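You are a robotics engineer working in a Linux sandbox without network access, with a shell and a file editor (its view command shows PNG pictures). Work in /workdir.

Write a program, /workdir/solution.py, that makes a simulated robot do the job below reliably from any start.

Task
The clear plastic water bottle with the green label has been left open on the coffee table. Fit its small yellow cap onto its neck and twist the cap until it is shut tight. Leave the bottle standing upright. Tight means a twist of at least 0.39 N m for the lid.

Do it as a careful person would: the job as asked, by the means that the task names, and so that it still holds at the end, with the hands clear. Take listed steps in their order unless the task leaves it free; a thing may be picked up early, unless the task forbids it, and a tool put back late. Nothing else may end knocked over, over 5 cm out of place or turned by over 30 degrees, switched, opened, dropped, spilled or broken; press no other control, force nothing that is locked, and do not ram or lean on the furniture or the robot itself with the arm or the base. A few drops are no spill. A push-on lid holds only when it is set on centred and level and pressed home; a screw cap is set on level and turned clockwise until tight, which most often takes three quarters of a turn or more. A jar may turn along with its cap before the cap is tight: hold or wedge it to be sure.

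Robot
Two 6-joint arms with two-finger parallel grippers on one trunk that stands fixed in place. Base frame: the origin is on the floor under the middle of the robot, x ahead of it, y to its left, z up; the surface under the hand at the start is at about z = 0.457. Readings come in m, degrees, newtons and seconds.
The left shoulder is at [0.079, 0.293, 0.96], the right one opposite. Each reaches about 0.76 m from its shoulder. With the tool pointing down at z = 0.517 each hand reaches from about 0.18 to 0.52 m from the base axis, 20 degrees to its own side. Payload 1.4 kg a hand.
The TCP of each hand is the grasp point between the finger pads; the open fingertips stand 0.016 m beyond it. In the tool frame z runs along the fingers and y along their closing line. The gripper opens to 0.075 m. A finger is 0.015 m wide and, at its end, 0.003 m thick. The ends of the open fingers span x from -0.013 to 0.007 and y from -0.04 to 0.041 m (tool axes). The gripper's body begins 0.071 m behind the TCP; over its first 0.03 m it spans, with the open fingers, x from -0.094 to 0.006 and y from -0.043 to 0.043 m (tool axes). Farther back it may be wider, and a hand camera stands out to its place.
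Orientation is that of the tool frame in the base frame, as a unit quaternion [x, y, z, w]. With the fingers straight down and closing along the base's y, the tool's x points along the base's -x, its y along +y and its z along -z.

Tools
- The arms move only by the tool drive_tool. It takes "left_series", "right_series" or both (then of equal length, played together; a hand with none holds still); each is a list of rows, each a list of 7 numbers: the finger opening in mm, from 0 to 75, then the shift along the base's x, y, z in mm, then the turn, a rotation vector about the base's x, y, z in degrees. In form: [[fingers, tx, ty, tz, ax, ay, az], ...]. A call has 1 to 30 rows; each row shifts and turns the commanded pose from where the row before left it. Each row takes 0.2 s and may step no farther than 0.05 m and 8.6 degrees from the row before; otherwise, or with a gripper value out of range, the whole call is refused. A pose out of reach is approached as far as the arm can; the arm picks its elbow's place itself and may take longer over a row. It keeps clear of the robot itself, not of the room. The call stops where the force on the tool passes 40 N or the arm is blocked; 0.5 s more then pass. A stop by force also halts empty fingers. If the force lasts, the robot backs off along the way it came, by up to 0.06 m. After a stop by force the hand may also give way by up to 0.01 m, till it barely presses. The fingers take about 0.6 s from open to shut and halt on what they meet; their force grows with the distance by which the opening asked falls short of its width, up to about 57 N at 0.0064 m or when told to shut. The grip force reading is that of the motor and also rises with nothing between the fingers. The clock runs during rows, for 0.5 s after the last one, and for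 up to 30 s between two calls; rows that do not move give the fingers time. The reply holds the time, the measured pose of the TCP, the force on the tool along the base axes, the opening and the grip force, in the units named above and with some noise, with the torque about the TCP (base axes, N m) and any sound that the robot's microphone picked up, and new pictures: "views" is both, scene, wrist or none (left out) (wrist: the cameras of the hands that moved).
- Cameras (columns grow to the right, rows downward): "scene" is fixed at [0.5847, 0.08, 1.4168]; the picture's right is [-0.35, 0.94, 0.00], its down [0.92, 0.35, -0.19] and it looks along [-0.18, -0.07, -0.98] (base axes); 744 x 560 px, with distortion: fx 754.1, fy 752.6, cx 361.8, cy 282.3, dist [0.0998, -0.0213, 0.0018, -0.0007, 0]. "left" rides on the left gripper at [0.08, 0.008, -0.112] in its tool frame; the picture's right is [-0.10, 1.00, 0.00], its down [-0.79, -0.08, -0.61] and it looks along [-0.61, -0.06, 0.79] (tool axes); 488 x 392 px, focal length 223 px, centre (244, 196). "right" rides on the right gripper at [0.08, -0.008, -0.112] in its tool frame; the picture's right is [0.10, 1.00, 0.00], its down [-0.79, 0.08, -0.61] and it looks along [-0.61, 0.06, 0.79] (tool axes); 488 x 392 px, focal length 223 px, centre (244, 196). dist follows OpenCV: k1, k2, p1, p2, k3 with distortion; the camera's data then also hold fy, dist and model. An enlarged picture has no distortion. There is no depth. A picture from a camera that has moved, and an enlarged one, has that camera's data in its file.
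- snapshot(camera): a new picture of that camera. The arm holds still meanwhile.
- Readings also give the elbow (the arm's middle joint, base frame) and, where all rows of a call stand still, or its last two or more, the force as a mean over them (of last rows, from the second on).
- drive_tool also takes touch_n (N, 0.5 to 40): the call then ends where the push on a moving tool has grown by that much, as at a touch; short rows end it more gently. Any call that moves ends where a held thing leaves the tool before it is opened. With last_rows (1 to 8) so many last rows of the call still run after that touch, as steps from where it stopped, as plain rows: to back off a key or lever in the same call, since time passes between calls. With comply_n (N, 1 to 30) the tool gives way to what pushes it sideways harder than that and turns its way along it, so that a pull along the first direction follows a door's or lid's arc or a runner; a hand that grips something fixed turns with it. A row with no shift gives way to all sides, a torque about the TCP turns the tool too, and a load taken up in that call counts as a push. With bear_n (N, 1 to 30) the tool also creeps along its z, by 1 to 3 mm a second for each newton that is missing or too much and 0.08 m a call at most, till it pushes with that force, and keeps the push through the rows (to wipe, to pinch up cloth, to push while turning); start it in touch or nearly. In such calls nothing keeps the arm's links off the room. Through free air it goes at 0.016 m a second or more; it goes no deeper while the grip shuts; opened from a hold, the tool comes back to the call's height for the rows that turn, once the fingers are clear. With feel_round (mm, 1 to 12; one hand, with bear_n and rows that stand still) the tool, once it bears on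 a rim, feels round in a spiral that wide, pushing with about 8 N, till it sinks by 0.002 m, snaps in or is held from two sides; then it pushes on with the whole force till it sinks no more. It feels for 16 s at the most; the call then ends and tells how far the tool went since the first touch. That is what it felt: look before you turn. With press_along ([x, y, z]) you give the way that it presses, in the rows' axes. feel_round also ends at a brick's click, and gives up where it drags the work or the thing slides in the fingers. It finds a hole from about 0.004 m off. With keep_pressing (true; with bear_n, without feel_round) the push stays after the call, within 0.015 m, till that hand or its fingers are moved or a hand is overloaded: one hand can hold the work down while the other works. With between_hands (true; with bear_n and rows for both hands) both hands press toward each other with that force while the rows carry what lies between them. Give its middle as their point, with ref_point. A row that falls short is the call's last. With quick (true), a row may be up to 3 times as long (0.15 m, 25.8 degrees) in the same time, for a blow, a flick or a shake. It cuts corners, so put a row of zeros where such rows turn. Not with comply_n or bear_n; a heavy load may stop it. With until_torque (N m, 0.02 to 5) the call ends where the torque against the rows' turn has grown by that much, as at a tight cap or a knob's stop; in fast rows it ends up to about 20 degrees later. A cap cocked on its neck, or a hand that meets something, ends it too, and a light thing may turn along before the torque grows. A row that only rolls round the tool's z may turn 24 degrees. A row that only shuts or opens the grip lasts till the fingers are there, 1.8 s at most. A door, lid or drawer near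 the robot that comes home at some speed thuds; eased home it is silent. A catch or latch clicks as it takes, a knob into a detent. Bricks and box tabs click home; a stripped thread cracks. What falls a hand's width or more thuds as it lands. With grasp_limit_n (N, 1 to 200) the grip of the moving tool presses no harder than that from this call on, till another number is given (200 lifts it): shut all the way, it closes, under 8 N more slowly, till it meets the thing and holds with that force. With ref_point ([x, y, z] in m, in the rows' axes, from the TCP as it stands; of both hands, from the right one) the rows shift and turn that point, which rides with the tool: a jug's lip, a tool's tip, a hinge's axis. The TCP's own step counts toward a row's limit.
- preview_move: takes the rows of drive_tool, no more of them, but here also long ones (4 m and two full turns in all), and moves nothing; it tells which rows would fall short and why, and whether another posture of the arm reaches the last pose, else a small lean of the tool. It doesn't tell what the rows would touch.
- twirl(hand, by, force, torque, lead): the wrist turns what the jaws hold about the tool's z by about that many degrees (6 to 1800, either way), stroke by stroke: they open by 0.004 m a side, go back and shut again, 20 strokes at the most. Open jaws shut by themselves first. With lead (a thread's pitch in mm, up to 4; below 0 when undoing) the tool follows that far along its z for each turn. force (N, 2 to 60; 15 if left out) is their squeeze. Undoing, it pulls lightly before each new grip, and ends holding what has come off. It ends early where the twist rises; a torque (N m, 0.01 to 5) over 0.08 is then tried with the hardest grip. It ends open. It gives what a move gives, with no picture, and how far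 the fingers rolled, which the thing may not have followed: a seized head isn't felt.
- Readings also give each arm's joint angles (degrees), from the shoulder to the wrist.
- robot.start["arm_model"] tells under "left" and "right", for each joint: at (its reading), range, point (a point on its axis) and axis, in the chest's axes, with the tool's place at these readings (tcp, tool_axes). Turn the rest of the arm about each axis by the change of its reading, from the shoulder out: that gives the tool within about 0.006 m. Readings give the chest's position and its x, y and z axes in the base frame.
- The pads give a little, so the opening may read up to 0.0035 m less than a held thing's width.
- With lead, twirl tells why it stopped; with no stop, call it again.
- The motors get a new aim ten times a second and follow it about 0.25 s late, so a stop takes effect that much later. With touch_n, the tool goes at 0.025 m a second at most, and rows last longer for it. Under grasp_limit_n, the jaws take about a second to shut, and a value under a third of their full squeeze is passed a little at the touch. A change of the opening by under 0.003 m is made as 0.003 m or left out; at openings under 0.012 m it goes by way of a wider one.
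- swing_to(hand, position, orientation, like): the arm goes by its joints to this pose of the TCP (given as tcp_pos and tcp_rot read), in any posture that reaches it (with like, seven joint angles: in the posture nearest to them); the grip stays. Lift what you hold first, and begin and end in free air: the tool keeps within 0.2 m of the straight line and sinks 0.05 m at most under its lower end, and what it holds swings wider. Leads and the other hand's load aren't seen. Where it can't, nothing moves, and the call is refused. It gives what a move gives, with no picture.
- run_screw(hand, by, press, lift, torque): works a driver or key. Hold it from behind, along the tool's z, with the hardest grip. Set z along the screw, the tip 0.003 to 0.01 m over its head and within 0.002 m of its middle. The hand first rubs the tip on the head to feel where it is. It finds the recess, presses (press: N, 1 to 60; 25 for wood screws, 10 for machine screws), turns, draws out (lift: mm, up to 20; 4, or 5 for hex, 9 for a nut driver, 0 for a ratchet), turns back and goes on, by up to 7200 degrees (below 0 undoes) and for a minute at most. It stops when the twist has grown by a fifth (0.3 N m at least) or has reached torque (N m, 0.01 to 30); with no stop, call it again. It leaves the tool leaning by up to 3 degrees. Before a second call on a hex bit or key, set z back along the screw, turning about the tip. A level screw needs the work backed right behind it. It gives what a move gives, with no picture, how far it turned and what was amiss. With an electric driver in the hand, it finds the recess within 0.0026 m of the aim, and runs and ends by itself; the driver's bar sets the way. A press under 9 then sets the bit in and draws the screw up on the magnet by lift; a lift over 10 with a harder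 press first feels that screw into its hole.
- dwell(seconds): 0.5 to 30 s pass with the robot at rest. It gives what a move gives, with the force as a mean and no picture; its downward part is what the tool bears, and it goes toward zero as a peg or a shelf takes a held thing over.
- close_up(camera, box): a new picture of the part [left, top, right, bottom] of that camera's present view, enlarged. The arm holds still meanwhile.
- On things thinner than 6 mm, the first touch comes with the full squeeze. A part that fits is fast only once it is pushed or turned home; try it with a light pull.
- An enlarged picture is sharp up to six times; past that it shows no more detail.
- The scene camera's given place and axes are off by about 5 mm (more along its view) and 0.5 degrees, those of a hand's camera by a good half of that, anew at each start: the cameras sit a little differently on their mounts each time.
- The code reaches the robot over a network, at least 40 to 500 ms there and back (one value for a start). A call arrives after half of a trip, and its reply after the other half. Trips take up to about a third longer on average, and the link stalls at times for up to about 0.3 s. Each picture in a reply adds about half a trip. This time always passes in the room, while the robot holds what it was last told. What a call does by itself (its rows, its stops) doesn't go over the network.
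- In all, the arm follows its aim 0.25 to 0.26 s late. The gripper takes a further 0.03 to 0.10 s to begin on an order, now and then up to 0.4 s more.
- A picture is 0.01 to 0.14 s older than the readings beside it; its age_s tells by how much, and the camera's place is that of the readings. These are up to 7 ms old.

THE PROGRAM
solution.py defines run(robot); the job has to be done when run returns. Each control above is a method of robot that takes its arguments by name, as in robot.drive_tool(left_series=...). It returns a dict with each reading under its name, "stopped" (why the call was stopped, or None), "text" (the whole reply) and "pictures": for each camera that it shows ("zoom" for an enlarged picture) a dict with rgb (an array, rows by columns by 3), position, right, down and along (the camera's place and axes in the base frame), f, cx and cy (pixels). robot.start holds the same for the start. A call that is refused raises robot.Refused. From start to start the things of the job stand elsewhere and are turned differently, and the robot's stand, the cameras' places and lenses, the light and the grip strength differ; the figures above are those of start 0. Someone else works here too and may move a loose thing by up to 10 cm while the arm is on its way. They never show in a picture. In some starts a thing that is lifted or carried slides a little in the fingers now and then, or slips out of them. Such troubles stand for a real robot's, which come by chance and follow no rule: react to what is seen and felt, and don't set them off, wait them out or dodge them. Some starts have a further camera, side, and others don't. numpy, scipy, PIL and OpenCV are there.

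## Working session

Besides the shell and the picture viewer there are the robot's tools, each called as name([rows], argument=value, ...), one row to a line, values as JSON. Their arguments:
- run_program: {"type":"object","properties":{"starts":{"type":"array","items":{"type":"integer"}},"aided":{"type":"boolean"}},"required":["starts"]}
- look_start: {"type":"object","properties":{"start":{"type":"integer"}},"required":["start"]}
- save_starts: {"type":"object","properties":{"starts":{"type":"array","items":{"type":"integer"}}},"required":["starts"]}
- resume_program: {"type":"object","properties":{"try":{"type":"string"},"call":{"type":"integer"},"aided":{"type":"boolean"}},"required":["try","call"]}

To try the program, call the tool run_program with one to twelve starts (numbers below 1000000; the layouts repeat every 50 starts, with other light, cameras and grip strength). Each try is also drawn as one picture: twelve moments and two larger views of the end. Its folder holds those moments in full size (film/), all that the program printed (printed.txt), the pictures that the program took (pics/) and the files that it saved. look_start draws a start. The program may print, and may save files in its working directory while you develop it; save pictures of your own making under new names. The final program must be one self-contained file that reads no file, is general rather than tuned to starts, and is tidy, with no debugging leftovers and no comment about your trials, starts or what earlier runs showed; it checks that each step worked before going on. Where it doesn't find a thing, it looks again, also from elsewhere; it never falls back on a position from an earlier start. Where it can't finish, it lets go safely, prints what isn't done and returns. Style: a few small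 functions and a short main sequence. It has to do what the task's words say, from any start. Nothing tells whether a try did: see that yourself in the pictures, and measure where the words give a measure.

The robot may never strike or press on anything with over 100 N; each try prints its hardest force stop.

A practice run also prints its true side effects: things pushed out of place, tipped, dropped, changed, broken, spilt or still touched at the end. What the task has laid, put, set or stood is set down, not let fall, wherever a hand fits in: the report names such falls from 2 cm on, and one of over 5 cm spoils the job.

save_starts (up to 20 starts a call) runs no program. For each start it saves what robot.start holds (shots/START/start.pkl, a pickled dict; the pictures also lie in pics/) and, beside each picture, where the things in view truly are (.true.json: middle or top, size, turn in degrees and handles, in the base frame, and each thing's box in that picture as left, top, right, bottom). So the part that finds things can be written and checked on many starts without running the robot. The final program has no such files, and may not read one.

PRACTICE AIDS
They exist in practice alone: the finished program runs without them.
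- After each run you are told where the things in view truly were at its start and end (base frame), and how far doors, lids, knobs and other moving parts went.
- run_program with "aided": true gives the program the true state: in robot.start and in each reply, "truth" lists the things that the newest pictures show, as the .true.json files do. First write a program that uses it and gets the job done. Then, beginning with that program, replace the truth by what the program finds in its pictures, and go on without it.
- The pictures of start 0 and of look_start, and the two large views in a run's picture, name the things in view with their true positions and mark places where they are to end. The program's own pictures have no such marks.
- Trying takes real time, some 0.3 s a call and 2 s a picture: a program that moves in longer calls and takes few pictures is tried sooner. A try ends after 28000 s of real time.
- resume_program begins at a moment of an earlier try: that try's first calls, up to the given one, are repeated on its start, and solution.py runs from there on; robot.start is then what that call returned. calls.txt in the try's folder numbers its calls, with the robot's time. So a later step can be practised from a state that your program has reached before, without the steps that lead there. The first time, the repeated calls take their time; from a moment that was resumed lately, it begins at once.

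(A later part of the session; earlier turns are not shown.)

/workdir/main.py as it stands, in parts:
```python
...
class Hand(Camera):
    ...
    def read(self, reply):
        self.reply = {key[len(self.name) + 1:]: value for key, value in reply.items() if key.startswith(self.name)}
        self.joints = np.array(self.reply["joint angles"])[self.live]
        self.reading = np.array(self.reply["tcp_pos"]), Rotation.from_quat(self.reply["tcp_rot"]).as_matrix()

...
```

```bash
cd /workdir; sed -n 620,900p main.py; cat dev.py; cat edlib.py; cat sm.py; cat nt.sh
```

```text
    return False


def twist_of(hand):
    """The torque about the upright that the wrist's roll joint bears."""
    fingers = hand.pose()[1][:, 2]
    return np.dot(hand.reply["moment"], fingers) / fingers[2]


def wring(hand, sweep, idle):
    """One clockwise stroke, in steps that shorten under strain; tells whether the twist rose to tight.

    `idle` collects the readings taken while the cap runs free, which are the joint's own friction.
    """
    (pivot, rot), angle, twists = hand.pose(), 4, [0.0]
    while angle < sweep and sum(twist > 0.3 for twist in twists) < 10:
        if not (hand.move(pivot, turn(-np.radians(angle) * UP) @ rot) and hand.has_cap()):
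            break
        twists.append(twist_of(hand) - np.median(idle))
        if np.mean(twists[-2:]) > TWIST:
            return True
        if twists[-1] < 0.12:
            idle.append(twist_of(hand))
        angle += 12 if twists[-1] < 0.12 else 4
    return False


def clasp_bottle(hand):
    if not 0.05 < hand.grip(0, 36) < 0.068:
        raise Trouble("the bottle is not between the fingers")


def carry_bottle(hand, spot, heading):
    """Lift the held bottle just off the table and stand it down at a spot; tells how far it went."""
    (place, rot), sag = hand.pose(), hand.sag
    spot, turned = at_height(spot, place[2]), turn(np.radians(heading - hand.heading()) * UP) @ rot
    hand.weight = BOTTLE_WEIGHT
    hand.settle(place + 0.015 * UP, rot, 0.005, step=0.008)
    hand.settle(spot + 0.015 * UP, turned, 0.005, step=0.01)
    hand.settle(spot, turned, 0.02, step=0.004)
    hand.weight, hand.sag = 0, sag
    hand.settle(spot - 0.002 * UP, turned, 0.02, step=0.008)
    return at_height(hand.pose()[0] - place, 0)


class Job:
    """The steps of the task."""

    def __init__(self, robot):
        self.scene, self.left, self.right = Camera(robot, "scene"), Hand(robot, "left"), Hand(robot, "right")
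        self.left.other, self.right.other = self.right, self.left
        self.table, self.carrier, self.origin, self.stand, self.tilt = self.scene.first, None, None, None, 45
        self.offered, self.seated, self.tight, self.swerve = False, False, False, 0

    def prepare(self):
        for hand in self.left, self.right:
            hand.calibrate(self.table, hand.first)
            hand.park()
        self.table = self.scene.close_up(*ZONE)
        self.left.calibrate(self.table, self.left.look())

    def views(self, targets):
        """Cameras and their pictures: first the scene's, then each hand's from over one target after another."""
        yield self.scene, self.scene.close_up(*ZONE)
        for target in [places[0] for places in targets if places] + LOOKOUTS:
            for hand in self.right, self.left:
                heading, reach = hand.bearing(target), np.clip(apart(target, hand.pivots[0]) - 0.1, 0.27, 0.48)
                hand.clear_way()
                hand.move(at_height(hand.pivots[0], CRUISE + 0.04) + reach * ahead(heading), attitude(heading, 10))
                yield hand, hand.calibrate(self.table, hand.look())

    def survey(self):
        """Places of the capped bottle's top, or of the open one's collar and the loose cap; two views must agree."""
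        shapes = [CAPPED] * self.offered + [COLLAR] + [CAP] * (not self.carrier)
        seen, sure = {shape: [] for shape in shapes}, {}
        for camera, pic in self.views(seen.values()):
            for shape in shapes:
                place = None if shape in sure else camera.spot(pic, shape)
                if place is not None:
                    if any(apart(place, earlier) < 0.03 for earlier in seen[shape]):
                        sure[shape] = place
                    seen[shape].append(place)
                if CAPPED in sure or (COLLAR in sure and (self.carrier or CAP in sure)):
                    return sure
        raise Trouble(f"the {'cap' if COLLAR in sure else 'bottle'} is not to be seen")

    def confirm(self, hand, shape, place):
        """Look at a thing from near by: its exact place, provided that it is still there."""
        seen = hand.spot(hand.calibrate(self.table, hand.look()), shape, place, 0.05)
        if seen is None or apart(seen, place) > 0.025:
            raise Trouble(f"the {shape.name} is no longer where it was")
        return seen

    def look_over(self, hand, shape, place):
        """Take a hand high over the bottle's neck; gives its heading, and the neck's place as it sees it."""
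        hand.clear_way()
        heading = choose(hand, ways_to_neck(hand, place, self.swerve))[1]
        hand.move(at_height(place, CRUISE), attitude(heading, 45))
        return heading, self.confirm(hand, shape, place)

    def plan_pick(self, cap, neck):
        """The hand, heading and tilt for taking the cap; the left hand is asked only where the right has it hard."""
        plans = {}
        for hand in self.right, self.left:
            if all(cost > 20 for cost, _ in plans.values()):
                hand.clear_way()
                plans[hand] = choose(hand, ways_to_pick(hand, cap, neck, self.swerve))
        hand = min(plans, key=lambda hand: plans[hand][0])
        if plans[hand][0] > 45:
            raise Trouble("no hand reaches the cap")
        hand.clear_way()
        return hand, *plans[hand][1]

    def pick_cap(self, cap, neck):
        hand, heading, tilt = self.plan_pick(cap, neck)
        rot, back = attitude(heading, tilt), cap - 0.02 * ahead(heading)
        hand.move(at_height(back, CRUISE), rot)
        hand.opening = 55
        hand.move(back + 0.07 * UP, rot)
        cap = take_cap(hand, CAP_FROM_ASIDE, self.confirm(hand, CAP, cap), rot, 20)
        if hand.load[2] > 0.006:
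            cap = draw_cap_nearer(hand, rot)
        self.carrier, self.tilt, self.origin = hand, hand.tilt(), (cap, rot)
        hand.nudge(0.03 * UP, step=0.015)

    def set_cap_on(self, hand, neck):
        heading, neck = self.look_over(hand, COLLAR, neck)
        rot, self.offered, self.seated = attitude(heading, self.tilt + LEAN), True, False
        for short in 0.003, 0.0045, 0.002, 0.003, 0.006:
            neck = hover_cap(hand, neck, heading, rot, short)
            if hook_cap(hand, neck, heading):
                hand.grip(55)
                self.carrier = None
                hand.nudge(0.03 * UP, step=0.015)
                return neck + SEATED * UP
            hand.nudge(0.03 * UP)
        raise Trouble("the cap does not go over the neck")

    def visit(self, hand, cap):
        """Bring a hand just over the cap on the bottle, unless it is there; gives the cap's place as it sees it."""
        if np.linalg.norm(hand.pose()[0] - cap) > 0.05:
            heading, cap = self.look_over(hand, CAPPED, cap)
            hand.move(cap + 0.03 * UP, attitude(heading, 45))
        return cap

    def check_seat(self, hand, cap):
        """See that the cap sits squarely on the neck; if it does not, take it off again."""
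        cap = self.visit(hand, cap)
        cap, collar = sight(hand, (CAP_FROM_ASIDE, cap), (COLLAR_FROM_ASIDE, cap - SEATED * UP))
        if height_over(hand, cap, collar) > SEATED + 0.0025 or np.linalg.norm(cap[3:]) > 0.09:
            take_cap(hand, CAP_FROM_ASIDE, cap[:3], hand.pose()[1], 20)
            self.carrier, self.tilt = hand, hand.tilt()
            raise Trouble("the cap sat askew")
        self.seated = True
        return cap[:3]

    def hold_bottle(self, cap):
        hand, cap = self.right, self.visit(self.right, cap)
        heading, tilt, height = choose(hand, ways_to_hold(hand, cap, self.swerve))[1]
        way, aside, rot = ahead(heading), ahead(heading + 90), attitude(heading, tilt)
        hand.opening = 75
        hand.move(cap - 0.1 * way + 0.04 * UP, attitude(heading, 50))
        hand.settle(at_height(cap - 0.1 * way, height), rot, 0.004)
        waist = at_height(cap + aside * ((self.confirm(hand, CAPPED_FROM_BELOW, cap) - cap) @ aside), height)
        for depth in -0.05, -0.02, 0.008:
            hand.settle(waist + depth * way, rot, 0.002, step=0.015)
        clasp_bottle(hand)

    def make_room(self, cap):
        """The cap's place and a plan for the strokes; a bottle that is too near or too far for that is moved first."""
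        cost, plan = choose(self.left, ways_to_twist(self.left, cap))
        if cost > 4:
            hand, spot = self.right, free_spot(self.table, cap)
            self.stand = self.stand or (hand.pose()[0], hand.heading())
            cap = cap + carry_bottle(hand, spot, hand.bearing(spot) + 40)
            hand.grip(75)
            clasp_bottle(hand)
            cost, plan = choose(self.left, ways_to_twist(self.left, cap))
        if cost > 24:
            raise Trouble("the left hand has no room to twist")
        return cap, plan

    def tighten(self, cap, tilt, heading, sweep):
        """Twist stroke by stroke until the cap is tight, and is so again in a fresh grip."""
        hand, rot, idle, tight = self.left, attitude(heading, tilt), [0.12], 0
        hand.move(cap + 0.08 * UP, rot)
        cap = self.confirm(hand, CAPPED, cap)
        for _ in range(4 + 300 // sweep):
            cap = take_cap(hand, CAPPED_FROM_NEAR, cap, rot, 48)
            tight = tight + 1 if wring(hand, sweep, idle) else 0
            hand.grip(55)
            hand.nudge(0.03 * UP)
            if tight == 2:
                self.tight = True
                return
        raise Trouble("the cap does not come tight")

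    def put_bottle_back(self, cap):
        """Stand the shut bottle just short of where it stood; gives the cap's place."""
        place, heading = self.stand
        self.left.park()
        cap = cap + carry_bottle(self.right, place + 0.025 * unit(at_height(cap - place, 0)), heading)
        self.stand = None
        return cap

    def close_bottle(self):
        places = self.survey()
        if CAPPED not in places and not self.carrier:
            self.pick_cap(places[CAP], places[COLLAR])
        hand = self.carrier or self.right
        top = places[CAPPED] if CAPPED in places else self.set_cap_on(hand, places[COLLAR])
        if not self.seated:
            top = self.check_seat(hand, top)
        self.hold_bottle(top)
        if not self.tight:
            top, plan = self.make_room(top)
            self.tighten(top, *plan)
        if self.stand:
            top = self.put_bottle_back(top)
        self.withdraw()
        self.look_over(self.right, CAPPED, top)

    def withdraw(self):
        """Let go of all but a cap that is being carried, and move both hands clear."""
        if self.carrier and not self.carrier.has_cap():
            self.carrier = None
        for hand in self.left, self.right:
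            place, rot = hand.pose()
            if hand is not self.carrier and hand.opening == 0:
                hand.grip(75 if rot[2, 2] > -0.4 else 55)
                hand.weight = 0
            if rot[2, 2] > -0.4:
                hand.move(place - 0.1 * unit(at_height(rot[:, 2], 0)), rot, step=0.015)
            hand.rise()
            hand.opening = 0 if hand is self.carrier else 75
            hand.park()

    def put_cap_back(self):
        hand, (cap, rot) = self.carrier, self.origin
        hand.clear_way()
        hand.move(at_height(cap, CRUISE), rot)
        hand.settle(cap + 0.02 * UP, rot, 0.003)
        hand.settle(cap + 0.004 * UP, rot, 0.0015)
        self.carrier = None
        self.withdraw()


def run(robot):
    job = Job(robot)

    def works(step):
        try:
            step()
            return True
        except (Trouble, robot.Refused) as trouble:
            print(f"{step.__name__}: {trouble}")
            return False

    works(job.prepare)
    for job.swerve in 0, 0, 20, -20, 40, 0:
        done = works(job.close_bottle)
        if not works(job.withdraw):
            works(job.withdraw)
        if done:
            return
    if job.carrier:
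        works(job.put_cap_back)
    print("Not done: the cap is not tight on the bottle.")


import pickle, os, sys, time as _t
np.set_printoptions(suppress=True,linewidth=200,precision=1)
class Log:
    def __init__(s, robot):
        s.old=[]; s.r=robot; s.start=robot.start
        if 'arm_model' not in robot.start or robot.start.get('time',1)>0:
            a,n=open('/workdir/replay.txt').read().split(); s.old=pickle.load(open('/workdir/runs/'+a+'/log.pkl','rb'))[:int(n)+1]; s.start=s.old[0][2]
        s.Refused=robot.Refused; s.n=0; s.items=[('start',{},s.start)]; s.things={}; s.f=open('notes.txt','w'); s.see(s.start); s.out=s.start; s.t=0
    def see(s,o):
        for t in o.get('truth') or []: s.things[t['name']]=t
    def __getattr__(s,name):
        def call(**kw):
            s.n+=1
            if s.n<len(s.old): nm,kw,out=s.old[s.n]; assert nm==name,(s.n,name)
            else:
                try: out=getattr(s.r,name)(**kw)
                except s.Refused as e: s.note('   REFUSED',e); s.n-=1; raise
            s.items.append((name,kw,out)); s.see(out); s.out=out; s.t=out.get('time',s.t)
            if out.get('stopped'): s.note('   STOP',out['stopped'])
            snd=[l for l in out['text'].split('\n') if not l.startswith(('time','left_','right_','chest','head pan','left joints','right joints','stopped')) and 'times;' not in l and 'stops so far' not in l and l.strip() not in ('','taken')]
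            if snd and name!='preview_move': s.note('   TEXT',snd)
            return out
        return call
    def note(s,*a): print(s.n,'t%.0f'%s.t,*a,file=s.f); s.f.flush()
    def save(s): pickle.dump(s.items,open('log.pkl','wb'))
    def tr(s):
        t=s.things.get('lid'); b=s.things.get('water bottle')
        f=lambda t:'%s y%d t%s'%(np.round(np.array(t['centre'])*1000).astype(int),t['yaw'],t['tilt']) if t else '-'
        return '| lid %s bot %s'%(f(t),f(b)) if s.things else ''
def mm(v): return np.asarray(v)*1000
def patch(r):
    g=globals()
    def wrap(owner,name,after=None,before=None):
        f=owner[name] if isinstance(owner,dict) else getattr(owner,name)
        def w(*a,**k):
            if before:
                m=before(*a,**k)
                if m: r.note(*m)
            out=f(*a,**k)
            if after:
                m=after(out,*a,**k)
                if m: r.note(*m)
            return out
        w.__name__=name
        if isinstance(owner,dict): owner[name]=w
        else: setattr(owner,name,w)
    last={}
    def true_aim(o,h,*a,**k):
        if r.n<len(r.old):
            aim=None
            for n,kw,out in r.old[:r.n+1]:
                for row in kw.get(h.name+'_series',[]) if n=='drive_tool' else []: aim=(aim[0]+np.array(row[1:4])/1000,turn(np.radians(row[4:]))@aim[1])
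                if aim is None or out.get('stopped') or (h.name+'_series' in kw and n=='drive_tool' and 'out of reach' in out['text']): aim=np.array(out[h.name+'_tcp_pos']),Rotation.from_quat(out[h.name+'_tcp_rot']).as_matrix()
            h.aim=aim
    wrap(Hand,'drive',true_aim)
    wrap(g,'fit_edges',lambda o,*a,**k:last.update(q=o[1],p=o[0]))
    wrap(g,'likeness',lambda o,*a,**k:last.update(l=o.max()))
    def sg(o,h,*t):
        if len(o)==2:
            l,b=r.things.get('lid'),r.things.get('water bottle'); fw=unit(at_height(h.pose()[1][:,2],0)); M=np.array([fw,np.cross(UP,fw),UP]); f=lambda v:' '.join('%.1f'%x for x in v)
            tr=''
            if l and b: tr='T '+f(M@(mm(l['centre'])-mm(b['centre'])-[0,0,94]))+' t%s/%s'%(l['tilt'],b['tilt'])
            return ('  rel',f(M@mm(o[0]-o[1])[:3]),'L',f(np.degrees(M@o[0][3:])[:2]),tr,'N',f(M@mm(o[1][:3]-t[1][1])),'lag %.1f'%mm(h.reading[0]-h.aim[0])[2],'ld',f(mm(h.load)),'q',*last['qs'][-2:])
    wrap(g,'sight',sg); last['qs']=[]
    wrap(g,'measure',lambda o,pic,shape,guess,*a,**k:last['qs'].append(int(100*last['q'])) or None if o is not None and shape in (CAP_FROM_ASIDE,COLLAR_FROM_ASIDE) and guess[2]>.6 else ('   measure',shape.name[:7],'ok' if o is not None else 'FAIL',mm(last['p'][:3]),'d',mm(last['p'][:3]-guess),'lean',np.degrees(last['p'][3:5]),'q%.2f l%.2f'%(last['q'],last['l']),r.tr()))
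    wrap(g,'match_fingers',lambda o,*a:('   fingers',mm(o) if o is not None else None,'q%.2f'%last['q']))
    wrap(g,'match_grain',lambda o,*a:('   grain',)+((mm(o[0][:3]),np.degrees(o[0][3:]),'sd',mm(np.sqrt(np.diag(o[1]))[:3])) if o else (None,)))
    st=lambda h:(h.name,mm(h.pose()[0]),'lag',mm(h.reading[0]-h.aim[0]),'F',h.reply['ft_force'],'w',h.reply['width'],h.reply['grip_force'])
    tr=[]
    wrap(Hand,'glide',lambda o,h,*a,**k:tr.append(h.pose()[0]))
    wrap(Hand,'settle',lambda o,h,p,R,within=None,**k:('  settle',h.name,mm(h.pose()[0]),'miss',*[np.round(mm(p-x)).astype(int) for x in tr],'sag',h.sag),lambda *a,**k:tr.clear())
    wrap(Hand,'nudge',lambda o,h,s,*a,**k:('  nudge',mm(s),*st(h)) if np.linalg.norm(s)>.012 or h.tilt()>65 else None)
    wrap(Hand,'grip',lambda o,h,*a:('  grip',a,*st(h)))
    tw=[]
    def wr(o,h,*a):
        m='  wring',o,'idle %.2f'%np.median(a[1]),' '.join('%.2f'%x for x in tw),'w%.4f'%h.reply['width'],r.tr(); tw.clear(); return m
    wrap(g,'twist_of',lambda o,*a:None if tw and tw[-1]==o else tw.append(o)); wrap(g,'wring',wr); wrap(g,'carry_bottle',lambda o,h,s,*a:('  carry',mm(s),r.tr()))
    wrap(g,'height_over',lambda o,*a:('     happ %.1f'%mm(o),))
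    wrap(g,'hook_cap',lambda o,*a:('  hook',o)); wrap(g,'choose',lambda o,h,*a:('  choose',h.name,'%.1f'%o[0],np.round(o[1],3) if o[1] is not None else None))
    for n in ('prepare','survey','pick_cap','set_cap_on','check_seat','hold_bottle','make_room','tighten','put_bottle_back','withdraw','put_cap_back'):
        wrap(Job,n,before=lambda *a,n=n:(n.upper(),r.tr()))
    wrap(g,'draw_cap_nearer',before=lambda h,*a:('  DRAW',mm(h.load)))
    if os.path.exists('/workdir/stop.txt'): wrap(Job,open('/workdir/stop.txt').read().strip(),before=lambda *a,**k:(r.note('ENDS',mm(a[0].right.load),r.tr()),sys.exit()))
    g['print']=lambda *a,**k:(_print(*a,**k),None if 'file' in k else r.note('PRINT',*a))[0]
_run=run; _print=print
def run(robot):
    r=Log(robot); patch(r)
    try:
        _run(r); r.snapshot(camera='scene'); r.note('END',r.tr())
    except SystemExit: pass
    finally: r.save()
class Ed:
    def __init__(s,f='main.py'): s.f=f; s.s=open(f).read()
    def rep(s,a,b):
        assert s.s.count(a)==1,(s.s.count(a),a)
        s.s=s.s.replace(a,b)
    def between(s,a,b,new):
        i=s.s.index(a); j=s.s.index(b,i); s.s=s.s[:i]+new+s.s[j:]
    def save(s): open(s.f,'w').write(s.s)
# one-paragraph summary per run
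import sys,glob,re,pickle,numpy as np
for d in sorted(glob.glob(f'runs/{sys.argv[1]}_start*'),key=lambda d:int(d.split('start')[1])):
    try: L=open(d+'/notes.txt').read().split('\n')
    except: print(d,'no notes'); continue
    out=[]; y0=None
    def rel(l):
        y=re.findall(r' y(-?\d+)',l); return int(y[0])-int(y[1]) if len(y)==2 else 0
    for l in L:
        w=l.split()
        if len(w)<3: continue
        if w[2]=='SET_CAP_ON': y0=None
        if w[2]=='HOLD_BOTTLE' and y0 is None: y0=rel(l)
        t=re.sub(r'[][(),]|np.float64|array','',l).split()
        if w[2] in('SURVEY','PICK_CAP','SET_CAP_ON','CHECK_SEAT','HOLD_BOTTLE','MAKE_ROOM','TIGHTEN','PUT_BOTTLE_BACK','WITHDRAW','PUT_CAP_BACK'): out.append(w[2][:2]+w[0])
        elif w[2]=='hook': out.append('h'+w[3][0])
        elif w[2]=='choose' and float(t[4])>2: out.append('c('+' '.join('%.3g'%float(x) for x in t[4:] if x!='None')+')')
        elif w[2]=='PRINT': out.append('!'+w[0]+' '+' '.join(w[4:])[:50]+'!')
        elif w[2]=='STOP' and 'torque grew' not in l: out.append('STOP'+w[0]+':'+' '.join(w[3:])[:60])
        elif w[2]=='TEXT':
            m=re.search(r'\(row \d+: ([^;]+); short by ([\d.]+)',l); x='T:'+(m[1][8:]+' '+m[2] if m else ' '.join(w[3:])[:70])
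            if not out or out[-1][:14]!=x[:14]: out.append(x+'@'+w[0])
        elif w[2]=='wring':
            v=l.split(' w0')[0].split()[5:]; out.append('W'+w[3][0]+'%d:'%(len(v)-1)+'/'.join(x.replace('0.','.') for x in v[-2:]))
        elif w[2] in('DRAW','ENDS'): out.append(' '.join(t[2:6]))
        elif w[2]=='carry': out.append('CARRY')
        elif w[2]=='END': out.insert(0,'[%s %s turned %s]'%(w[1],' '.join(t[5:8]+t[9:10]+t[-1:]),(y0-rel(l))%360 if y0 is not None else None))
    print(d.split('start')[1]+':',' '.join(out)[:int(sys.argv[2]) if len(sys.argv)>2 else 600])
#!/bin/bash
sed 's/np.float64//g; s/array//g; s/[][(),]//g; s/\. / /g; s/  */ /g' runs/$1/notes.txt | awk -v a=${2:-0} -v b=${3:-9999} '$1>=a && $1<=b' | sed 's/^\([0-9]*\) t[0-9]* /\1 /' | cut -c1-${4:-150}
```

```bash
cd /workdir; ls runs | tail -30; python3 sm.py 031; python3 sm.py 027 400; grep -n "SET_CAP_ON\|CHECK_SEAT" runs/031_start106/notes.txt | cut -c1-60
```

```text
025_start20
025_start25
025_start26
025_start3
025_start5
025_start6
026_start25
027_start50
027_start53
027_start55
027_start56
027_start67
027_start70
027_start76
027_start78
028_start100
028_start103
028_start150
028_start153
028_start200
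028_start203
028_start3
028_start53
029_start103
030_start100
030_start153
030_start203
030_start250
030_start53
031_start106
106: [t285 274 -33 667 t0 t0 turned 262] SU4 PI11 SE21 c(4.5 97.8) hF hF hF hT CH106 HO107 c(3.3 98 72 0.6) MA124 c(539 0 39.3 130) CARRY c(10.5 20 6.4 110) TI142 WF9:.00/.06 WF9:.04/.00 WT8:.52/.66 WT2:.57/.60 PU215 CARRY WI222 c(3 81.9) WI234
50: [t209 461 93 667 t0 t0 turned 262] SU4 PI11 c(3 26.4 48) SE29 hT CH55 HO56 c(15.7 41.7 78 0.6) MA90 c(9.5 20 23.1 110) CARRY TI129 WF13:.12/.13 WT12:.58/.65 WT2:.54/.61 WI179 T:at its end (1 is at the shoulder) 0.005@184 WI190
53: [t267 588 -49 463 t0 t0 turned None] SU4 PI11 c(13 25.3 48) !43 the cap is not between the fingers! WI43 SU46 PI53 c(23 25.4 45) !77 the cap is out of sight! WI77 SU80 PI87 c(25 25.4 45) c(58.2 10.9 45) c(22 25.4 48) !153 the cap is not between the fingers! WI153 SU156 PI163 c(26 25.4 45) c(60.2 10.9 45) c(22 25.4 48) !228 the cap is not between the fingers! WI228 SU231 PI238 c(26 25.4 48) c(57.2 
55: [t219 466 93 667 t0 t0 turned 264] SU4 PI11 SE21 hT CH47 HO48 MA58 c(298 20 16.2 110) CARRY TI88 WF13:.07/.04 WT14:.59/.71 WT2:.64/.73 WI138 WI149
56: [t235 405 70 667 t0 t0 turned 264] SU4 PI11 SE21 c(4.5 96.9) hT CH51 HO52 c(3.3 97.1 72 0.6) MA68 c(519 0 41.2 130) CARRY TI98 WF13:.07/.03 WT14:.59/.67 WT2:.56/.77 WI147 WI158
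67: [t239 448 79 667 t0 t0 turned 263] SU4 PI11 SE21 hT CH41 HO42 MA51 c(58.5 20 8.3 110) T:can't take that pose from this posture 0.0@81 CARRY TI83 WF13:.05/.06 WT14:.60/.63 WT2:.47/.76 WI133 WI144
70: [t220 403 79 667 t0 t0 turned 261] SU4 PI11 SE23 c(3 83.1) hF hF hT CH85 HO86 MA100 c(374 0 45.7 130) CARRY TI137 WF13:.10/.02 WT13:.51/.65 WT2:.59/.56 WI187 WI198
76: [t192 427 55 667 t0 t0 turned 262] SU4 PI11 SE21 hT CH41 HO42 MA53 c(162 20 -8.7 110) CARRY TI84 WF13:.05/.08 WT14:.50/.60 WT2:.50/.63 WI132 WI143
78: [t195 438 56 667 t0 t0 turned 262] SU4 PI17 c(9.8 68.6 45) SE32 hT CH54 HO55 MA64 c(106 20 -1.7 110) CARRY TI93 WF13:.07/.03 WT12:.54/.65 WT2:.61/.65 WI141 WI152
24:21 t31 SET_CAP_ON | lid [471 -90 482] y-135 t1 bot [260 -
88:106 t95 CHECK_SEAT | lid [260 -46 670] y-76 t0 bot [260 -
```

```bash
cd /workdir; ./nt.sh 031_start106 21 107 130 | grep -v happ; ./nt.sh 027_start70 23 86 130 | grep -v happ
```

```text
21 nudge 0 0 30 right 465.6 -95.1 477.2 lag -4.5 -4.2 -6.5 F 1.3 0.8 -3.5 w 0.031 15.8
21 SET_CAP_ON | lid 471 -90 482 y-135 t1 bot 260 -47 563 y-22 t0
22 nudge 0 0 269.8 right 471.4 -93.5 747.6 lag 1.6 -2.4 -5.3 F 1.9 2.1 -3.1 w 0.031 15.7
28 choose right 4.5 97.799
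30 grain None
31 measure bottle ok 255.6 -43.7 647 d -1.3 11 -10 lean 0 -0 q0.78 l0.85 | lid 257 -56 750 y-66 t1 bot 260 -47 563 y-22 t0
34 rel -1.4 -0.4 36.6 L -0.6 -6.7 T -1.3 -1.8 36.0 t7/0 N -2.1 1.5 1.2 lag 1.3 ld 0.1 -0.0 1.3 q 72 82
36 rel -1.7 -0.7 30.9 L -0.6 -6.2 T -2.3 -1.7 30.0 t7/0 N -1.3 0.7 1.0 lag 1.1 ld 0.0 0.3 1.7 q 72 80
38 rel -1.3 -0.7 25.8 L -0.5 -6.3 T -2.3 -1.7 25.0 t8/0 N -0.3 0.5 0.4 lag 1.0 ld -0.2 0.2 2.0 q 81 79
40 rel -2.4 -0.4 23.2 L -0.3 -6.7 T -3.2 -1.6 23.0 t8/0 N -0.4 0.5 0.2 lag 0.2 ld -0.3 0.4 2.2 q 80 80
42 rel -1.2 -2.1 19.9 L -0.5 -6.9 T -3.4 -2.6 19.0 t8/0 N -0.7 0.4 0.3 lag 3.1 ld -0.2 0.4 2.2 q 80 80
44 rel -1.0 -2.2 20.1 L -0.5 -7.6 T -1.4 -2.8 19.0 t9/1 N 1.6 -0.2 0.7 lag 5.6 ld -0.1 0.5 2.1 q 79 80
46 rel -1.5 -2.2 20.2 L -0.7 -8.0 T -0.5 -4.0 20.0 t10/2 N 5.8 -0.7 0.9 lag 7.7 ld -0.2 0.4 1.9 q 77 81
48 rel 1.0 -0.4 18.9 L -1.1 -8.7 T 1.7 -2.3 17.0 t10/2 N 4.9 -1.6 0.1 lag 7.6 ld -0.1 0.4 2.2 q 81 85
48 hook False
49 nudge 0 0 30 right 252.2 -46.1 690.2 lag 1.7 -2.1 -1 F 1.4 0.5 -6.0 w 0.031 16.0
52 rel -2.3 0.8 38.9 L -0.4 -7.2 T -3.1 -0.6 38.0 t8/0 N 0.1 -0.3 -0.3 lag 0.6 ld 1.4 0.7 2.1 q 78 80
54 rel -2.7 0.7 33.7 L -0.3 -7.3 T -3.1 -0.6 33.0 t8/0 N -0.0 -0.2 -0.0 lag 0.5 ld 0.7 0.6 2.1 q 73 81
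56 rel -5.2 0.5 28.8 L -0.3 -7.2 T -5.1 -0.3 28.0 t8/0 N 0.4 0.1 -0.2 lag 0.4 ld 0.3 0.3 2.1 q 73 80
58 rel -4.5 0.4 24.5 L -0.2 -6.9 T -5.1 -0.3 24.0 t8/0 N -0.3 0.3 0.2 lag 1.2 ld 0.0 0.3 2.1 q 80 81
60 rel -1.6 -1.9 18.8 L -0.3 -6.7 T -4.4 -2.4 19.0 t8/0 N -2.0 0.7 0.5 lag 1.9 ld -0.0 0.3 2.2 q 81 75
62 rel -3.0 -1.8 19.2 L -0.9 -7.6 T -3.4 -2.6 18.0 t9/1 N 1.9 0.2 0.4 lag 4.0 ld 0.0 0.4 2.4 q 81 83
64 rel -2.6 -1.3 19.1 L -0.8 -8.2 T -3.4 -2.5 18.0 t9/1 N 3.0 0.1 0.8 lag 6.0 ld -0.1 0.5 2.5 q 79 83
66 rel -2.0 -0.9 18.9 L -0.6 -8.1 T -1.4 -2.8 18.0 t10/1 N 5.6 -0.4 1.1 lag 8.0 ld -0.1 0.4 2.3 q 81 83
66 hook False
67 nudge 0 0 30 right 253.6 -47.6 690.2 lag 1.4 -1.4 -1.4 F 1.6 0.6 -4.7 w 0.031 16.0
70 rel -2.9 0.5 39.1 L -0.2 -7.5 T -3.1 -0.5 38.0 t9/0 N -0.1 0.1 0.0 lag 2.1 ld -0.0 0.3 2.3 q 81 76
72 rel -2.4 0.5 34.5 L -0.2 -7.5 T -3.1 -0.5 34.0 t9/0 N 0.1 0.3 0.1 lag 2.7 ld 0.0 0.4 2.1 q 79 81
74 rel -3.0 -0.5 29.7 L -0.3 -7.8 T -3.3 -1.5 29.0 t9/0 N 1.0 0.6 0.1 lag 2.6 ld -0.1 0.3 2.2 q 79 83
76 rel -1.7 -1.0 24.6 L -0.2 -7.0 T -3.3 -1.5 24.0 t9/0 N 0.4 1.0 0.1 lag 2.8 ld -0.1 0.3 2.0 q 83 81
78 rel -1.7 -1.5 19.2 L -0.2 -7.7 T -2.4 -2.7 18.0 t9/0 N -0.1 0.7 0.2 lag 3.3 ld -0.1 0.1 2.2 q 80 82
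80 rel -1.5 -1.4 19.2 L -0.4 -8.1 T -1.4 -2.8 18.0 t9/1 N 1.9 -0.4 0.4 lag 5.4 ld -0.1 0.3 1.9 q 79 79
82 rel -1.6 -1.2 19.2 L -0.5 -8.6 T -1.4 -2.8 18.0 t10/1 N 4.6 -0.9 0.7 lag 7.6 ld -0.1 0.3 2.2 q 79 84
84 rel -0.3 -0.8 18.6 L -0.7 -8.8 T 0.7 -2.1 19.0 t11/2 N 8.0 -1.3 1.4 lag 9.7 ld -0.1 0.3 2.1 q 81 83
84 hook False
85 nudge 0 0 30 right 253.3 -45.7 688.8 lag 1.2 -1.6 -1.3 F 1.0 1.6 -3.6 w 0.031 15.9
88 rel -2.2 3.0 38.7 L -0.0 -7.5 T -3.8 1.6 38.0 t8/0 N 0.1 -0.8 -0.3 lag 1.6 ld -0.5 0.2 2.7 q 76 75
90 rel -1.6 1.2 34.3 L -0.1 -7.2 T -3.0 0.4 34.0 t8/0 N -0.4 -0.3 -0.0 lag 2.4 ld -0.2 0.3 2.5 q 80 76
92 rel -3.9 -0.1 28.9 L -0.0 -7.4 T -5.2 -1.3 28.0 t8/0 N 0.1 0.2 0.2 lag 2.0 ld 0.0 0.3 2.5 q 74 78
94 rel -3.3 -0.4 22.9 L -0.1 -6.7 T -5.2 -1.3 23.0 t8/0 N -0.3 0.6 0.3 lag 1.4 ld -0.1 0.3 2.2 q 80 80
96 rel -3.4 -1.2 19.1 L -0.2 -7.8 T -5.4 -2.2 18.0 t9/0 N -0.2 0.5 0.2 lag 3.2 ld -0.2 0.2 2.4 q 76 80
98 rel -2.6 -1.1 18.8 L -0.2 -7.4 T -4.4 -2.4 18.0 t9/1 N 2.3 0.2 0.6 lag 5.4 ld -0.2 0.2 2.1 q 76 81
100 rel -2.2 -0.9 18.7 L -0.1 -7.8 T -2.4 -2.7 18.0 t10/1 N 4.5 -0.0 0.6 lag 7.1 ld -0.3 0.3 2.3 q 81 86
102 rel -2.2 -0.7 18.6 L -0.2 -8.7 T -1.4 -2.8 18.0 t10/2 N 6.4 -1.0 1.2 lag 9.4 ld -0.2 0.3 2.5 q 79 80
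104 rel 0.9 -0.7 15.2 L -0.4 -8.1 T 0.7 -2.1 14.0 t9/1 N 3.3 0.3 0.6 lag 5.8 ld -0.3 0.3 2.5 q 79 79
104 hook True
105 grip 55 right 257 -44.9 664.3 lag 3.7 -0.4 4.3 F 1.5 -0.3 3.3 w 0.0548 0.0
106 nudge 0 0 30 right 255.3 -46.2 687.8 lag 2.1 -1.6 -2 F 0.7 -0.9 -3.6 w 0.0548 0.0
106 CHECK_SEAT | lid 260 -46 670 y-76 t0 bot 260 -46 563 y-23 t0
107 rel 0.7 0.3 13.5 L -1.7 0.3 T 0.0 0.0 13.0 t0/0 N 1.5 1.2 0.1 lag -1.6 ld -0.2 0.2 2.5 q 81 83
107 HOLD_BOTTLE | lid 260 -46 670 y-76 t0 bot 260 -46 563 y-23 t0
23 nudge 0 0 30 right 473.4 -82.5 486.3 lag -2.5 -3 -5.3 F 0.8 -0.2 -5.1 w 0.0306 16.2
23 SET_CAP_ON | lid 471 -88 482 y-135 t1 bot 279 -13 563 y138 t0
24 nudge 0 0 260.7 right 478.3 -81.4 747.9 lag 2 -2.2 -4.3 F 2.8 2.0 -2.4 w 0.0306 16.8
29 choose right 3.0 83.067
31 grain 12.1 -2.2 -19.3 0.1 -0.5 0 sd 1 0.8 0.6
32 measure bottle ok 285.5 -6.9 644 d 0.6 13.6 -13 lean 0 -0 q0.83 l0.64 | lid 283 -20 738 y-81 t2 bot 279 -13 563 y138 t0
35 rel -1.2 -2.4 32.4 L -0.0 -7.2 T -0.6 -3.1 31.0 t7/0 N -3.0 0.7 6.0 lag 1.3 ld 4.9 -0.0 2.2 q 93 78
37 rel -1.9 -1.6 27.3 L 0.1 -7.0 T -1.7 -2.2 26.0 t7/0 N -1.4 0.2 3.0 lag 1.0 ld 5.1 -0.2 1.8 q 90 79
39 rel -2.6 -0.9 23.9 L 0.1 -7.0 T -2.9 -1.4 23.0 t7/0 N 0.1 0.3 0.6 lag 1.3 ld 5.3 -0.3 1.7 q 89 80
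41 rel -1.3 -1.7 21.0 L -0.3 -8.2 T 0.2 -2.0 19.0 t8/1 N 2.7 -0.4 1.1 lag 4.5 ld 5.3 -0.4 1.7 q 84 89
43 rel -0.6 -1.6 20.8 L -0.4 -8.6 T 1.4 -2.9 20.0 t8/2 N 5.1 -1.6 1.9 lag 7.0 ld 5.2 -0.6 1.8 q 83 85
45 rel -0.4 -1.5 20.9 L -0.6 -9.2 T 3.6 -4.6 20.0 t9/3 N 8.2 -3.0 2.3 lag 9.5 ld 5.3 -0.4 1.7 q 86 76
45 hook False
46 nudge 0 0 30 right 285 -6 695.7 lag 1.2 -1.9 -2.4 F 0.6 0.1 -3.3 w 0.0306 16.7
49 rel -3.3 1.6 39.5 L 0.6 -7.6 T -2.1 0.8 38.0 t7/0 N 0.6 -0.4 -0.6 lag 1.8 ld 5.3 -0.5 1.6 q 91 79
51 rel -3.9 1.4 34.1 L 0.5 -7.5 T -3.1 0.7 33.0 t7/0 N -0.4 0.1 0.3 lag 1.8 ld 5.4 -0.5 1.6 q 93 79
53 rel -3.9 0.9 29.5 L 0.5 -7.2 T -4.1 0.5 28.0 t7/0 N -0.3 0.0 0.4 lag 2.3 ld 5.3 -0.5 1.6 q 90 78
55 rel -4.5 -0.3 23.7 L 0.6 -6.9 T -4.0 -0.5 23.0 t7/0 N 0.0 0.2 0.5 lag 1.5 ld 5.4 -0.5 1.5 q 88 79
57 rel -2.8 -1.3 19.8 L 0.4 -7.5 T -1.9 -1.2 18.0 t7/0 N 0.6 -0.7 0.8 lag 3.9 ld 5.5 -0.4 1.6 q 90 78
59 rel -2.1 -1.4 19.7 L 0.3 -8.1 T -0.6 -3.1 19.0 t8/1 N 2.8 -2.2 1.3 lag 6.2 ld 5.4 -0.5 1.6 q 88 85
61 rel -0.6 -1.0 19.4 L -0.4 -8.7 T 1.5 -3.9 19.0 t9/3 N 5.2 -4.6 2.0 lag 8.4 ld 5.3 -0.4 1.5 q 85 78
61 hook False
62 nudge 0 0 30 right 287.3 -8.3 695.7 lag 0.8 -1.2 -1.8 F 0.3 1.6 -4.3 w 0.0306 16.6
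65 rel -5.5 -1.0 40.6 L 0.6 -7.5 T -3.9 -1.4 39.0 t7/0 N 1.0 0.5 -0.9 lag 2.8 ld 5.3 -0.4 1.6 q 88 79
67 rel -3.9 -1.5 34.9 L 0.4 -7.4 T -3.9 -1.4 34.0 t7/0 N 0.3 1.5 0.0 lag 2.3 ld 5.4 -0.5 1.4 q 91 76
69 rel -2.3 -1.9 30.0 L 0.3 -7.3 T -1.8 -2.2 29.0 t7/0 N 0.1 1.6 0.4 lag 2.5 ld 5.5 -0.4 1.4 q 90 78
71 rel -1.6 -2.5 25.0 L 0.3 -7.4 T -0.6 -3.1 24.0 t7/0 N 0.4 0.8 0.6 lag 2.8 ld 5.5 -0.3 1.5 q 87 79
73 rel -1.6 -2.4 23.9 L 0.4 -7.5 T -0.8 -2.1 22.0 t7/0 N 0.5 0.7 0.3 lag 2.8 ld 5.4 -0.4 1.5 q 85 79
75 rel -0.7 -1.6 23.4 L 0.2 -7.6 T -0.8 -2.1 22.0 t7/0 N -0.4 0.2 0.4 lag 2.6 ld 5.4 -0.1 1.7 q 84 76
77 rel -0.6 -1.6 23.4 L 0.2 -7.5 T -0.8 -2.1 22.0 t7/0 N -0.4 -0.0 0.2 lag 2.6 ld 5.5 -0.2 1.7 q 85 77
79 rel -1.3 -0.4 23.4 L 0.2 -7.5 T -0.9 -1.1 22.0 t7/0 N -0.5 -0.2 0.2 lag 2.7 ld 5.5 -0.3 1.7 q 89 79
81 rel -1.8 0.5 17.6 L 0.3 -7.4 T -2.0 -0.2 17.0 t7/0 N -0.1 -0.2 0.7 lag 3.1 ld 5.6 -0.4 1.7 q 86 81
83 rel -0.3 0.0 15.4 L 0.4 -6.8 T -1.0 -0.1 14.0 t7/0 N -1.1 0.5 0.8 lag 3.0 ld 5.5 -0.5 1.6 q 86 83
83 hook True
84 grip 55 right 281.1 -7.5 671.5 lag 1.9 -2 1.8 F 0.0 -0.8 3.0 w 0.0547 0.0
85 nudge 0 0 30 right 281.1 -8.3 696 lag 1.9 -2.9 -2.4 F 0.7 -0.6 -3.6 w 0.0547 0.0
85 CHECK_SEAT | lid 279 -14 670 y-80 t0 bot 279 -14 563 y138 t0
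86 rel -0.1 0.0 13.9 L -0.6 -1.0 T 0.0 0.0 13.0 t0/0 N -0.4 -0.3 -0.7 lag -2.2 ld 5.4 -0.5 1.7 q 81 82
86 HOLD_BOTTLE | lid 279 -14 670 y-80 t0 bot 279 -14 563 y138 t0
```

```bash
cd /workdir; cat > hk.py <<'E'
import sys,glob,re,numpy as np
for d in sorted(sum([glob.glob(f'runs/{a}_start*') for a in sys.argv[1:]],[])):
    try: L=open(d+'/notes.txt').read().split('\n')
    except: continue
    rows=[];out=[];allb=[]
    for l in L:
        w=l.split()
        if len(w)<3: continue
        if w[2]=='SET_CAP_ON': rows=[]
        if w[2]=='rel' and 'T' in w:
            i=w.index('T'); m=np.array(w[3:6],float); t=np.array(w[i+1:i+4],float); bt=w[i+4].split('/')[1]
            rows.append((m,t,bt,np.array(w[7:9],float)))
        if w[2]=='hook':
            free=[r for r in rows if r[0][2]>22 and r[2]=='0']; rest=rows[len(free):]
            allb+=[r[0]-r[1] for r in free if r[0][2]<31]
            if free and rest: out.append('%s %.1f,%.1f>%.1f,%.1f n%d+%d'%(w[3][0],*free[-1][0][:2],*rest[0][0][:2],len(free),len(rest)))
            roll=free[-1][3] if free else 0
            rows=[]
    if out: print(d[5:],'bias',np.round(np.mean(allb,0),1),'lean',roll,' | '.join(out))
E
python3 hk.py 022 023 024 025 026 027 031
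```

```text
025_start20 bias [0.4 0.3 0.6] lean [-0.2 -6.5] T -2.6,0.9>-1.7,-0.5 n4+2
025_start25 bias [-1.2  0.8  1.3] lean [-0.3 -7.8] T -2.4,-0.4>-2.7,0.5 n3+3
025_start26 bias [-0.2 -0.8  0.6] lean [-0.6 -6.6] T -3.9,0.9>-2.7,0.8 n3+3
025_start3 bias [ 0.6  0.1 -2.6] lean [ 0.7 -8.5] T -3.8,-0.2>-3.7,-0.4 n4+3
025_start5 bias [-0.7 -0.7  0.9] lean [ 0.  -7.9] F -2.1,0.4>-0.3,0.5 n4+4 | T -3.3,0.8>-5.8,0.8 n4+5
025_start6 bias [-0.4  0.5  0.5] lean [-0.5 -7.2] T -2.4,0.6>-2.3,0.1 n4+2
027_start50 bias [-0.2  0.6  0.8] lean [-0.1 -6.8] T -2.3,-0.2>-4.5,1.0 n4+5
027_start55 bias [-0.3 -0.7  0.9] lean [ 0.2 -8. ] T -1.7,0.8>-2.4,0.7 n6+3
027_start56 bias [0.5 1.  0.7] lean [-0.6 -6.9] T -3.1,-0.6>-1.9,-1.4 n4+4
027_start67 bias [0.2 0.8 1.2] lean [ 0.4 -7.5] T -2.9,-0.5>-1.8,-0.4 n4+2
027_start70 bias [-0.3  0.4  1.2] lean [ 0.2 -7.5] F -2.6,-0.9>-1.3,-1.7 n3+3 | F -4.5,-0.3>-2.8,-1.3 n4+3 | T -1.3,-0.4>-1.8,0.5 n8+2
027_start76 bias [-0.1 -0.4  0.8] lean [ 0.  -7.4] T -2.9,0.3>-1.4,0.3 n4+2
027_start78 bias [1.3 0.8 0.4] lean [ 0.2 -6.5] T -2.9,-0.4>-1.1,-0.7 n4+3
031_start106 bias [0.9 0.9 0.6] lean [-0.1 -6.7] F -2.4,-0.4>-1.2,-2.1 n4+4 | F -4.5,0.4>-1.6,-1.9 n4+4 | F -1.7,-1.0>-1.7,-1.5 n4+4 | T -3.3,-0.4>-3.4,-1.2 n4+5
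```

```bash
cd /workdir; cat > hj.py <<'E'
import sys,pickle,numpy as np
np.set_printoptions(suppress=True,linewidth=200,precision=1)
I=pickle.load(open(f'runs/{sys.argv[1]}/log.pkl','rb')); a,b=int(sys.argv[2]),int(sys.argv[3]); h=np.radians(float(sys.argv[4]))
M=np.array([[np.cos(h),np.sin(h),0],[-np.sin(h),np.cos(h),0],[0,0,1]])
prev=None
for n,(nm,kw,out) in enumerate(I):
    if 'right_tcp_pos' not in out: continue
    p=np.array(out['right_tcp_pos'])*1000; j=np.array(out['right_joint angles'])
    if a<=n<=b and nm=='drive_tool':
        rows=np.array(kw['right_series']); print(n,len(rows),'cmd',M@rows[:,1:4].sum(0),'got',M@(p-prev[0]),'dj',np.delete(j-prev[1],2),'F',M@out['right_ft_force'])
    prev=p,j
print(j)
E
python3 hj.py 031_start106 32 104 97.8
```

```text
32 4 cmd [  3.   -6.6 -40.2] got [  3.6  -6.3 -36.3] dj [ -3.4  13.    1.2 -17.7  -7.4  -0.3] F [-0.8  1.1  3.4]
33 2 cmd [ -0.    0.  -22.2] got [  0.1  -0.1 -22.5] dj [ 0.   6.2 -1.1 -5.1  0.   0. ] F [0.4 2.  4.3]
35 1 cmd [-0.4 -0.2 -5. ] got [-0.7 -0.2 -5.6] dj [-0.2  1.4 -0.4 -0.8 -0.1 -0.1] F [-0.1  1.7  2.7]
37 1 cmd [-0.7  0.4 -5. ] got [ 0.   0.  -4.9] dj [-0.2  1.6 -0.4 -1.1 -0.5 -0.5] F [0.3 2.4 4.8]
39 1 cmd [-0.9  0.2 -2. ] got [-0.9  0.5 -2.6] dj [-0.1  0.7 -0.1 -0.5 -0.1 -0.1] F [0.8 1.7 1.3]
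41 5 cmd [ 0.  0. -6.] got [ 0.9 -1.5 -3.2] dj [-0.1  1.1 -0.5 -0.7 -0.4  0. ] F [-0.2  1.4  5. ]
43 1 cmd [ 1.2  1.4 -2. ] got [ 2.4 -0.5  0.3] dj [ 0.1  0.4  0.  -1.1 -0.3  0.4] F [-1.   1.1  4.4]
45 1 cmd [ 1.2  1.5 -2. ] got [ 3.2 -0.4  0.6] dj [ 0.3  0.5  0.  -1.8 -0.5  0.8] F [-1.1 -0.   6.8]
47 1 cmd [ 1.2  1.5 -2. ] got [3.4 0.3 0. ] dj [ 0.3  0.6  0.  -1.4 -0.6  0.4] F [-1.5  0.6  7. ]
49 2 cmd [ 0.  0. 30.] got [-5.2  4.8 19.5] dj [ 0.1 -6.8  2.1  6.5  1.4 -0.1] F [ 0.3 -1.5 -6. ]
50 2 cmd [-3.8 -4.  19.3] got [-3.3 -4.  17.5] dj [-0.8 -5.1  0.   6.1  0.  -1.4] F [ 0.7 -2.4 -3.4]
51 2 cmd [ -0.    0.  -22.2] got [ -0.9   1.8 -19.1] dj [ 0.   5.2 -0.6 -4.5  0.   0. ] F [-0.2  1.2  2.8]
53 1 cmd [-1.3 -0.4 -5. ] got [-0.5  0.4 -5.3] dj [-0.1  1.4 -0.2 -0.9  0.  -0.2] F [0.2 0.9 4.1]
55 1 cmd [-1.1 -0.4 -5. ] got [-2.1 -0.4 -5. ] dj [-0.3  1.2 -0.3 -0.6  0.  -0.3] F [0.  1.8 3.3]
57 1 cmd [ 0.2 -0.3 -4.7] got [ 0.   0.1 -3.8] dj [ 0.   1.1 -0.3 -0.8  0.   0. ] F [-0.3  1.7  2.9]
59 5 cmd [ 0.  0. -6.] got [ 0.9 -2.  -5.1] dj [ 0.   1.6 -0.7 -1.2 -0.1 -0.1] F [-0.   0.4  4.6]
61 1 cmd [ 1.2  1.4 -2. ] got [ 2.2 -0.4 -0.1] dj [ 0.1  0.4  0.  -1.2 -0.4  0.4] F [-1.1  1.   5.1]
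63 1 cmd [ 1.2  1.3 -2. ] got [ 1.8  0.9 -0.2] dj [ 0.2  0.4  0.  -0.9 -0.4  0.4] F [-2.2  0.7  5.2]
65 1 cmd [ 1.2  0.9 -2. ] got [ 2.9 -0.1  0.3] dj [ 0.4  0.3  0.  -1.1 -0.2  0.6] F [-2.3  0.8  4.9]
67 2 cmd [ 0.  0. 30.] got [-2.9  2.5 20.8] dj [-0.1 -6.4  1.8  5.7  0.6 -0.2] F [ 0.4 -1.7 -4.7]
68 2 cmd [-2.3 -2.4 17.6] got [-1.5 -1.6 17. ] dj [-0.3 -4.8  0.3  5.3 -0.1 -0.7] F [ 1.4 -1.2 -3.4]
69 2 cmd [ -0.    0.  -22.2] got [ -1.4   0.6 -18.4] dj [-0.2  4.9 -0.7 -4.   0.1 -0.4] F [-0.8  0.2  4.4]
71 1 cmd [ 0.6 -0.3 -5. ] got [ 0.2  0.4 -4.5] dj [ 0.   1.2 -0.2 -1.   0.   0.1] F [-0.1  0.5  2.3]
73 1 cmd [ 0.2 -0.4 -5. ] got [ 0.7 -0.7 -5.2] dj [ 0.1  1.5 -0.4 -1.3  0.   0. ] F [-0.5  1.7  2.9]
75 1 cmd [ 0.1  0.  -5. ] got [ 0.4  0.4 -4.7] dj [ 0.1  1.4 -0.3 -1.1  0.   0. ] F [-0.8 -0.1  5.1]
77 6 cmd [ 0.  0. -6.] got [ 0.3 -1.  -5.6] dj [-0.1  1.5 -0.6 -1.   0.   0.2] F [-1.4  1.4  3.3]
79 1 cmd [ 1.2  1.1 -2. ] got [ 1.4 -0.6  0.5] dj [ 0.1  0.3  0.  -1.1 -0.3  0.4] F [-1.4  0.8  5.2]
81 1 cmd [ 1.2  1.  -2. ] got [ 2.8 -0.1 -0.1] dj [ 0.3  0.4  0.  -1.2 -0.3  0.6] F [-1.8 -0.1  5.6]
83 1 cmd [ 1.2  0.8 -2. ] got [3.1 0.2 0. ] dj [ 0.4  0.5 -0.1 -1.3 -0.4  0.5] F [-1.6  0.7  9.1]
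85 2 cmd [ 0.  0. 30.] got [-3.9  2.6 19.6] dj [ 0.  -6.5  1.8  6.2  1.2 -0.1] F [ 1.4 -1.2 -3.6]
86 2 cmd [-4.8 -1.5 19.1] got [-3.6  0.1 18.4] dj [-0.5 -5.5  1.   5.4  0.  -1.1] F [ 1.9 -1.3 -3.6]
87 2 cmd [ -0.    0.  -22.2] got [ -0.6   0.9 -18.7] dj [ 0.   5.2 -0.7 -4.3  0.   0. ] F [-0.2  1.3  3.5]
89 1 cmd [-0.5 -1.5 -5. ] got [ 0.2 -1.4 -4.2] dj [-0.1  1.2 -0.7 -0.4  0.  -0.2] F [2.  0.2 3. ]
91 1 cmd [-0.7 -0.7 -5. ] got [-1.7 -1.2 -5.9] dj [-0.4  1.5 -0.4 -0.8  0.  -0.4] F [0.2 0.8 3.8]
93 1 cmd [ 0.5  0.  -5. ] got [-0.3  0.2 -5.4] dj [ 0.   1.5 -0.4 -1.1  0.  -0.1] F [-0.8  1.7  4.7]
95 5 cmd [ 0.  0. -6.] got [ 0.4 -0.9 -4.4] dj [-0.1  1.3 -0.5 -0.9 -0.3 -0.1] F [-0.9  1.4  4.8]
97 1 cmd [ 1.2  0.9 -2. ] got [ 2.5 -0.3  0.3] dj [ 0.2  0.4  0.  -1.3 -0.3  0.6] F [-1.5  1.2  6.1]
99 1 cmd [ 1.2  0.8 -2. ] got [ 2.3  0.1 -0.1] dj [ 0.2  0.4  0.  -1.  -0.4  0.5] F [-2.   0.4  6. ]
101 1 cmd [ 1.2  0.6 -2. ] got [ 1.9 -0.6  0.1] dj [ 0.1  0.4 -0.2 -0.7 -0.5  0.2] F [-2.3  0.4  7. ]
103 1 cmd [ 1.2  0.5 -0.3] got [ 0.2  1.3 -3.7] dj [ 0.3  0.8 -0.2 -0.5  0.4  0.2] F [-1.4  1.3  4.8]
[ -1.2  12.5   0.  116.2  48.9  84.2 -45.3]
```

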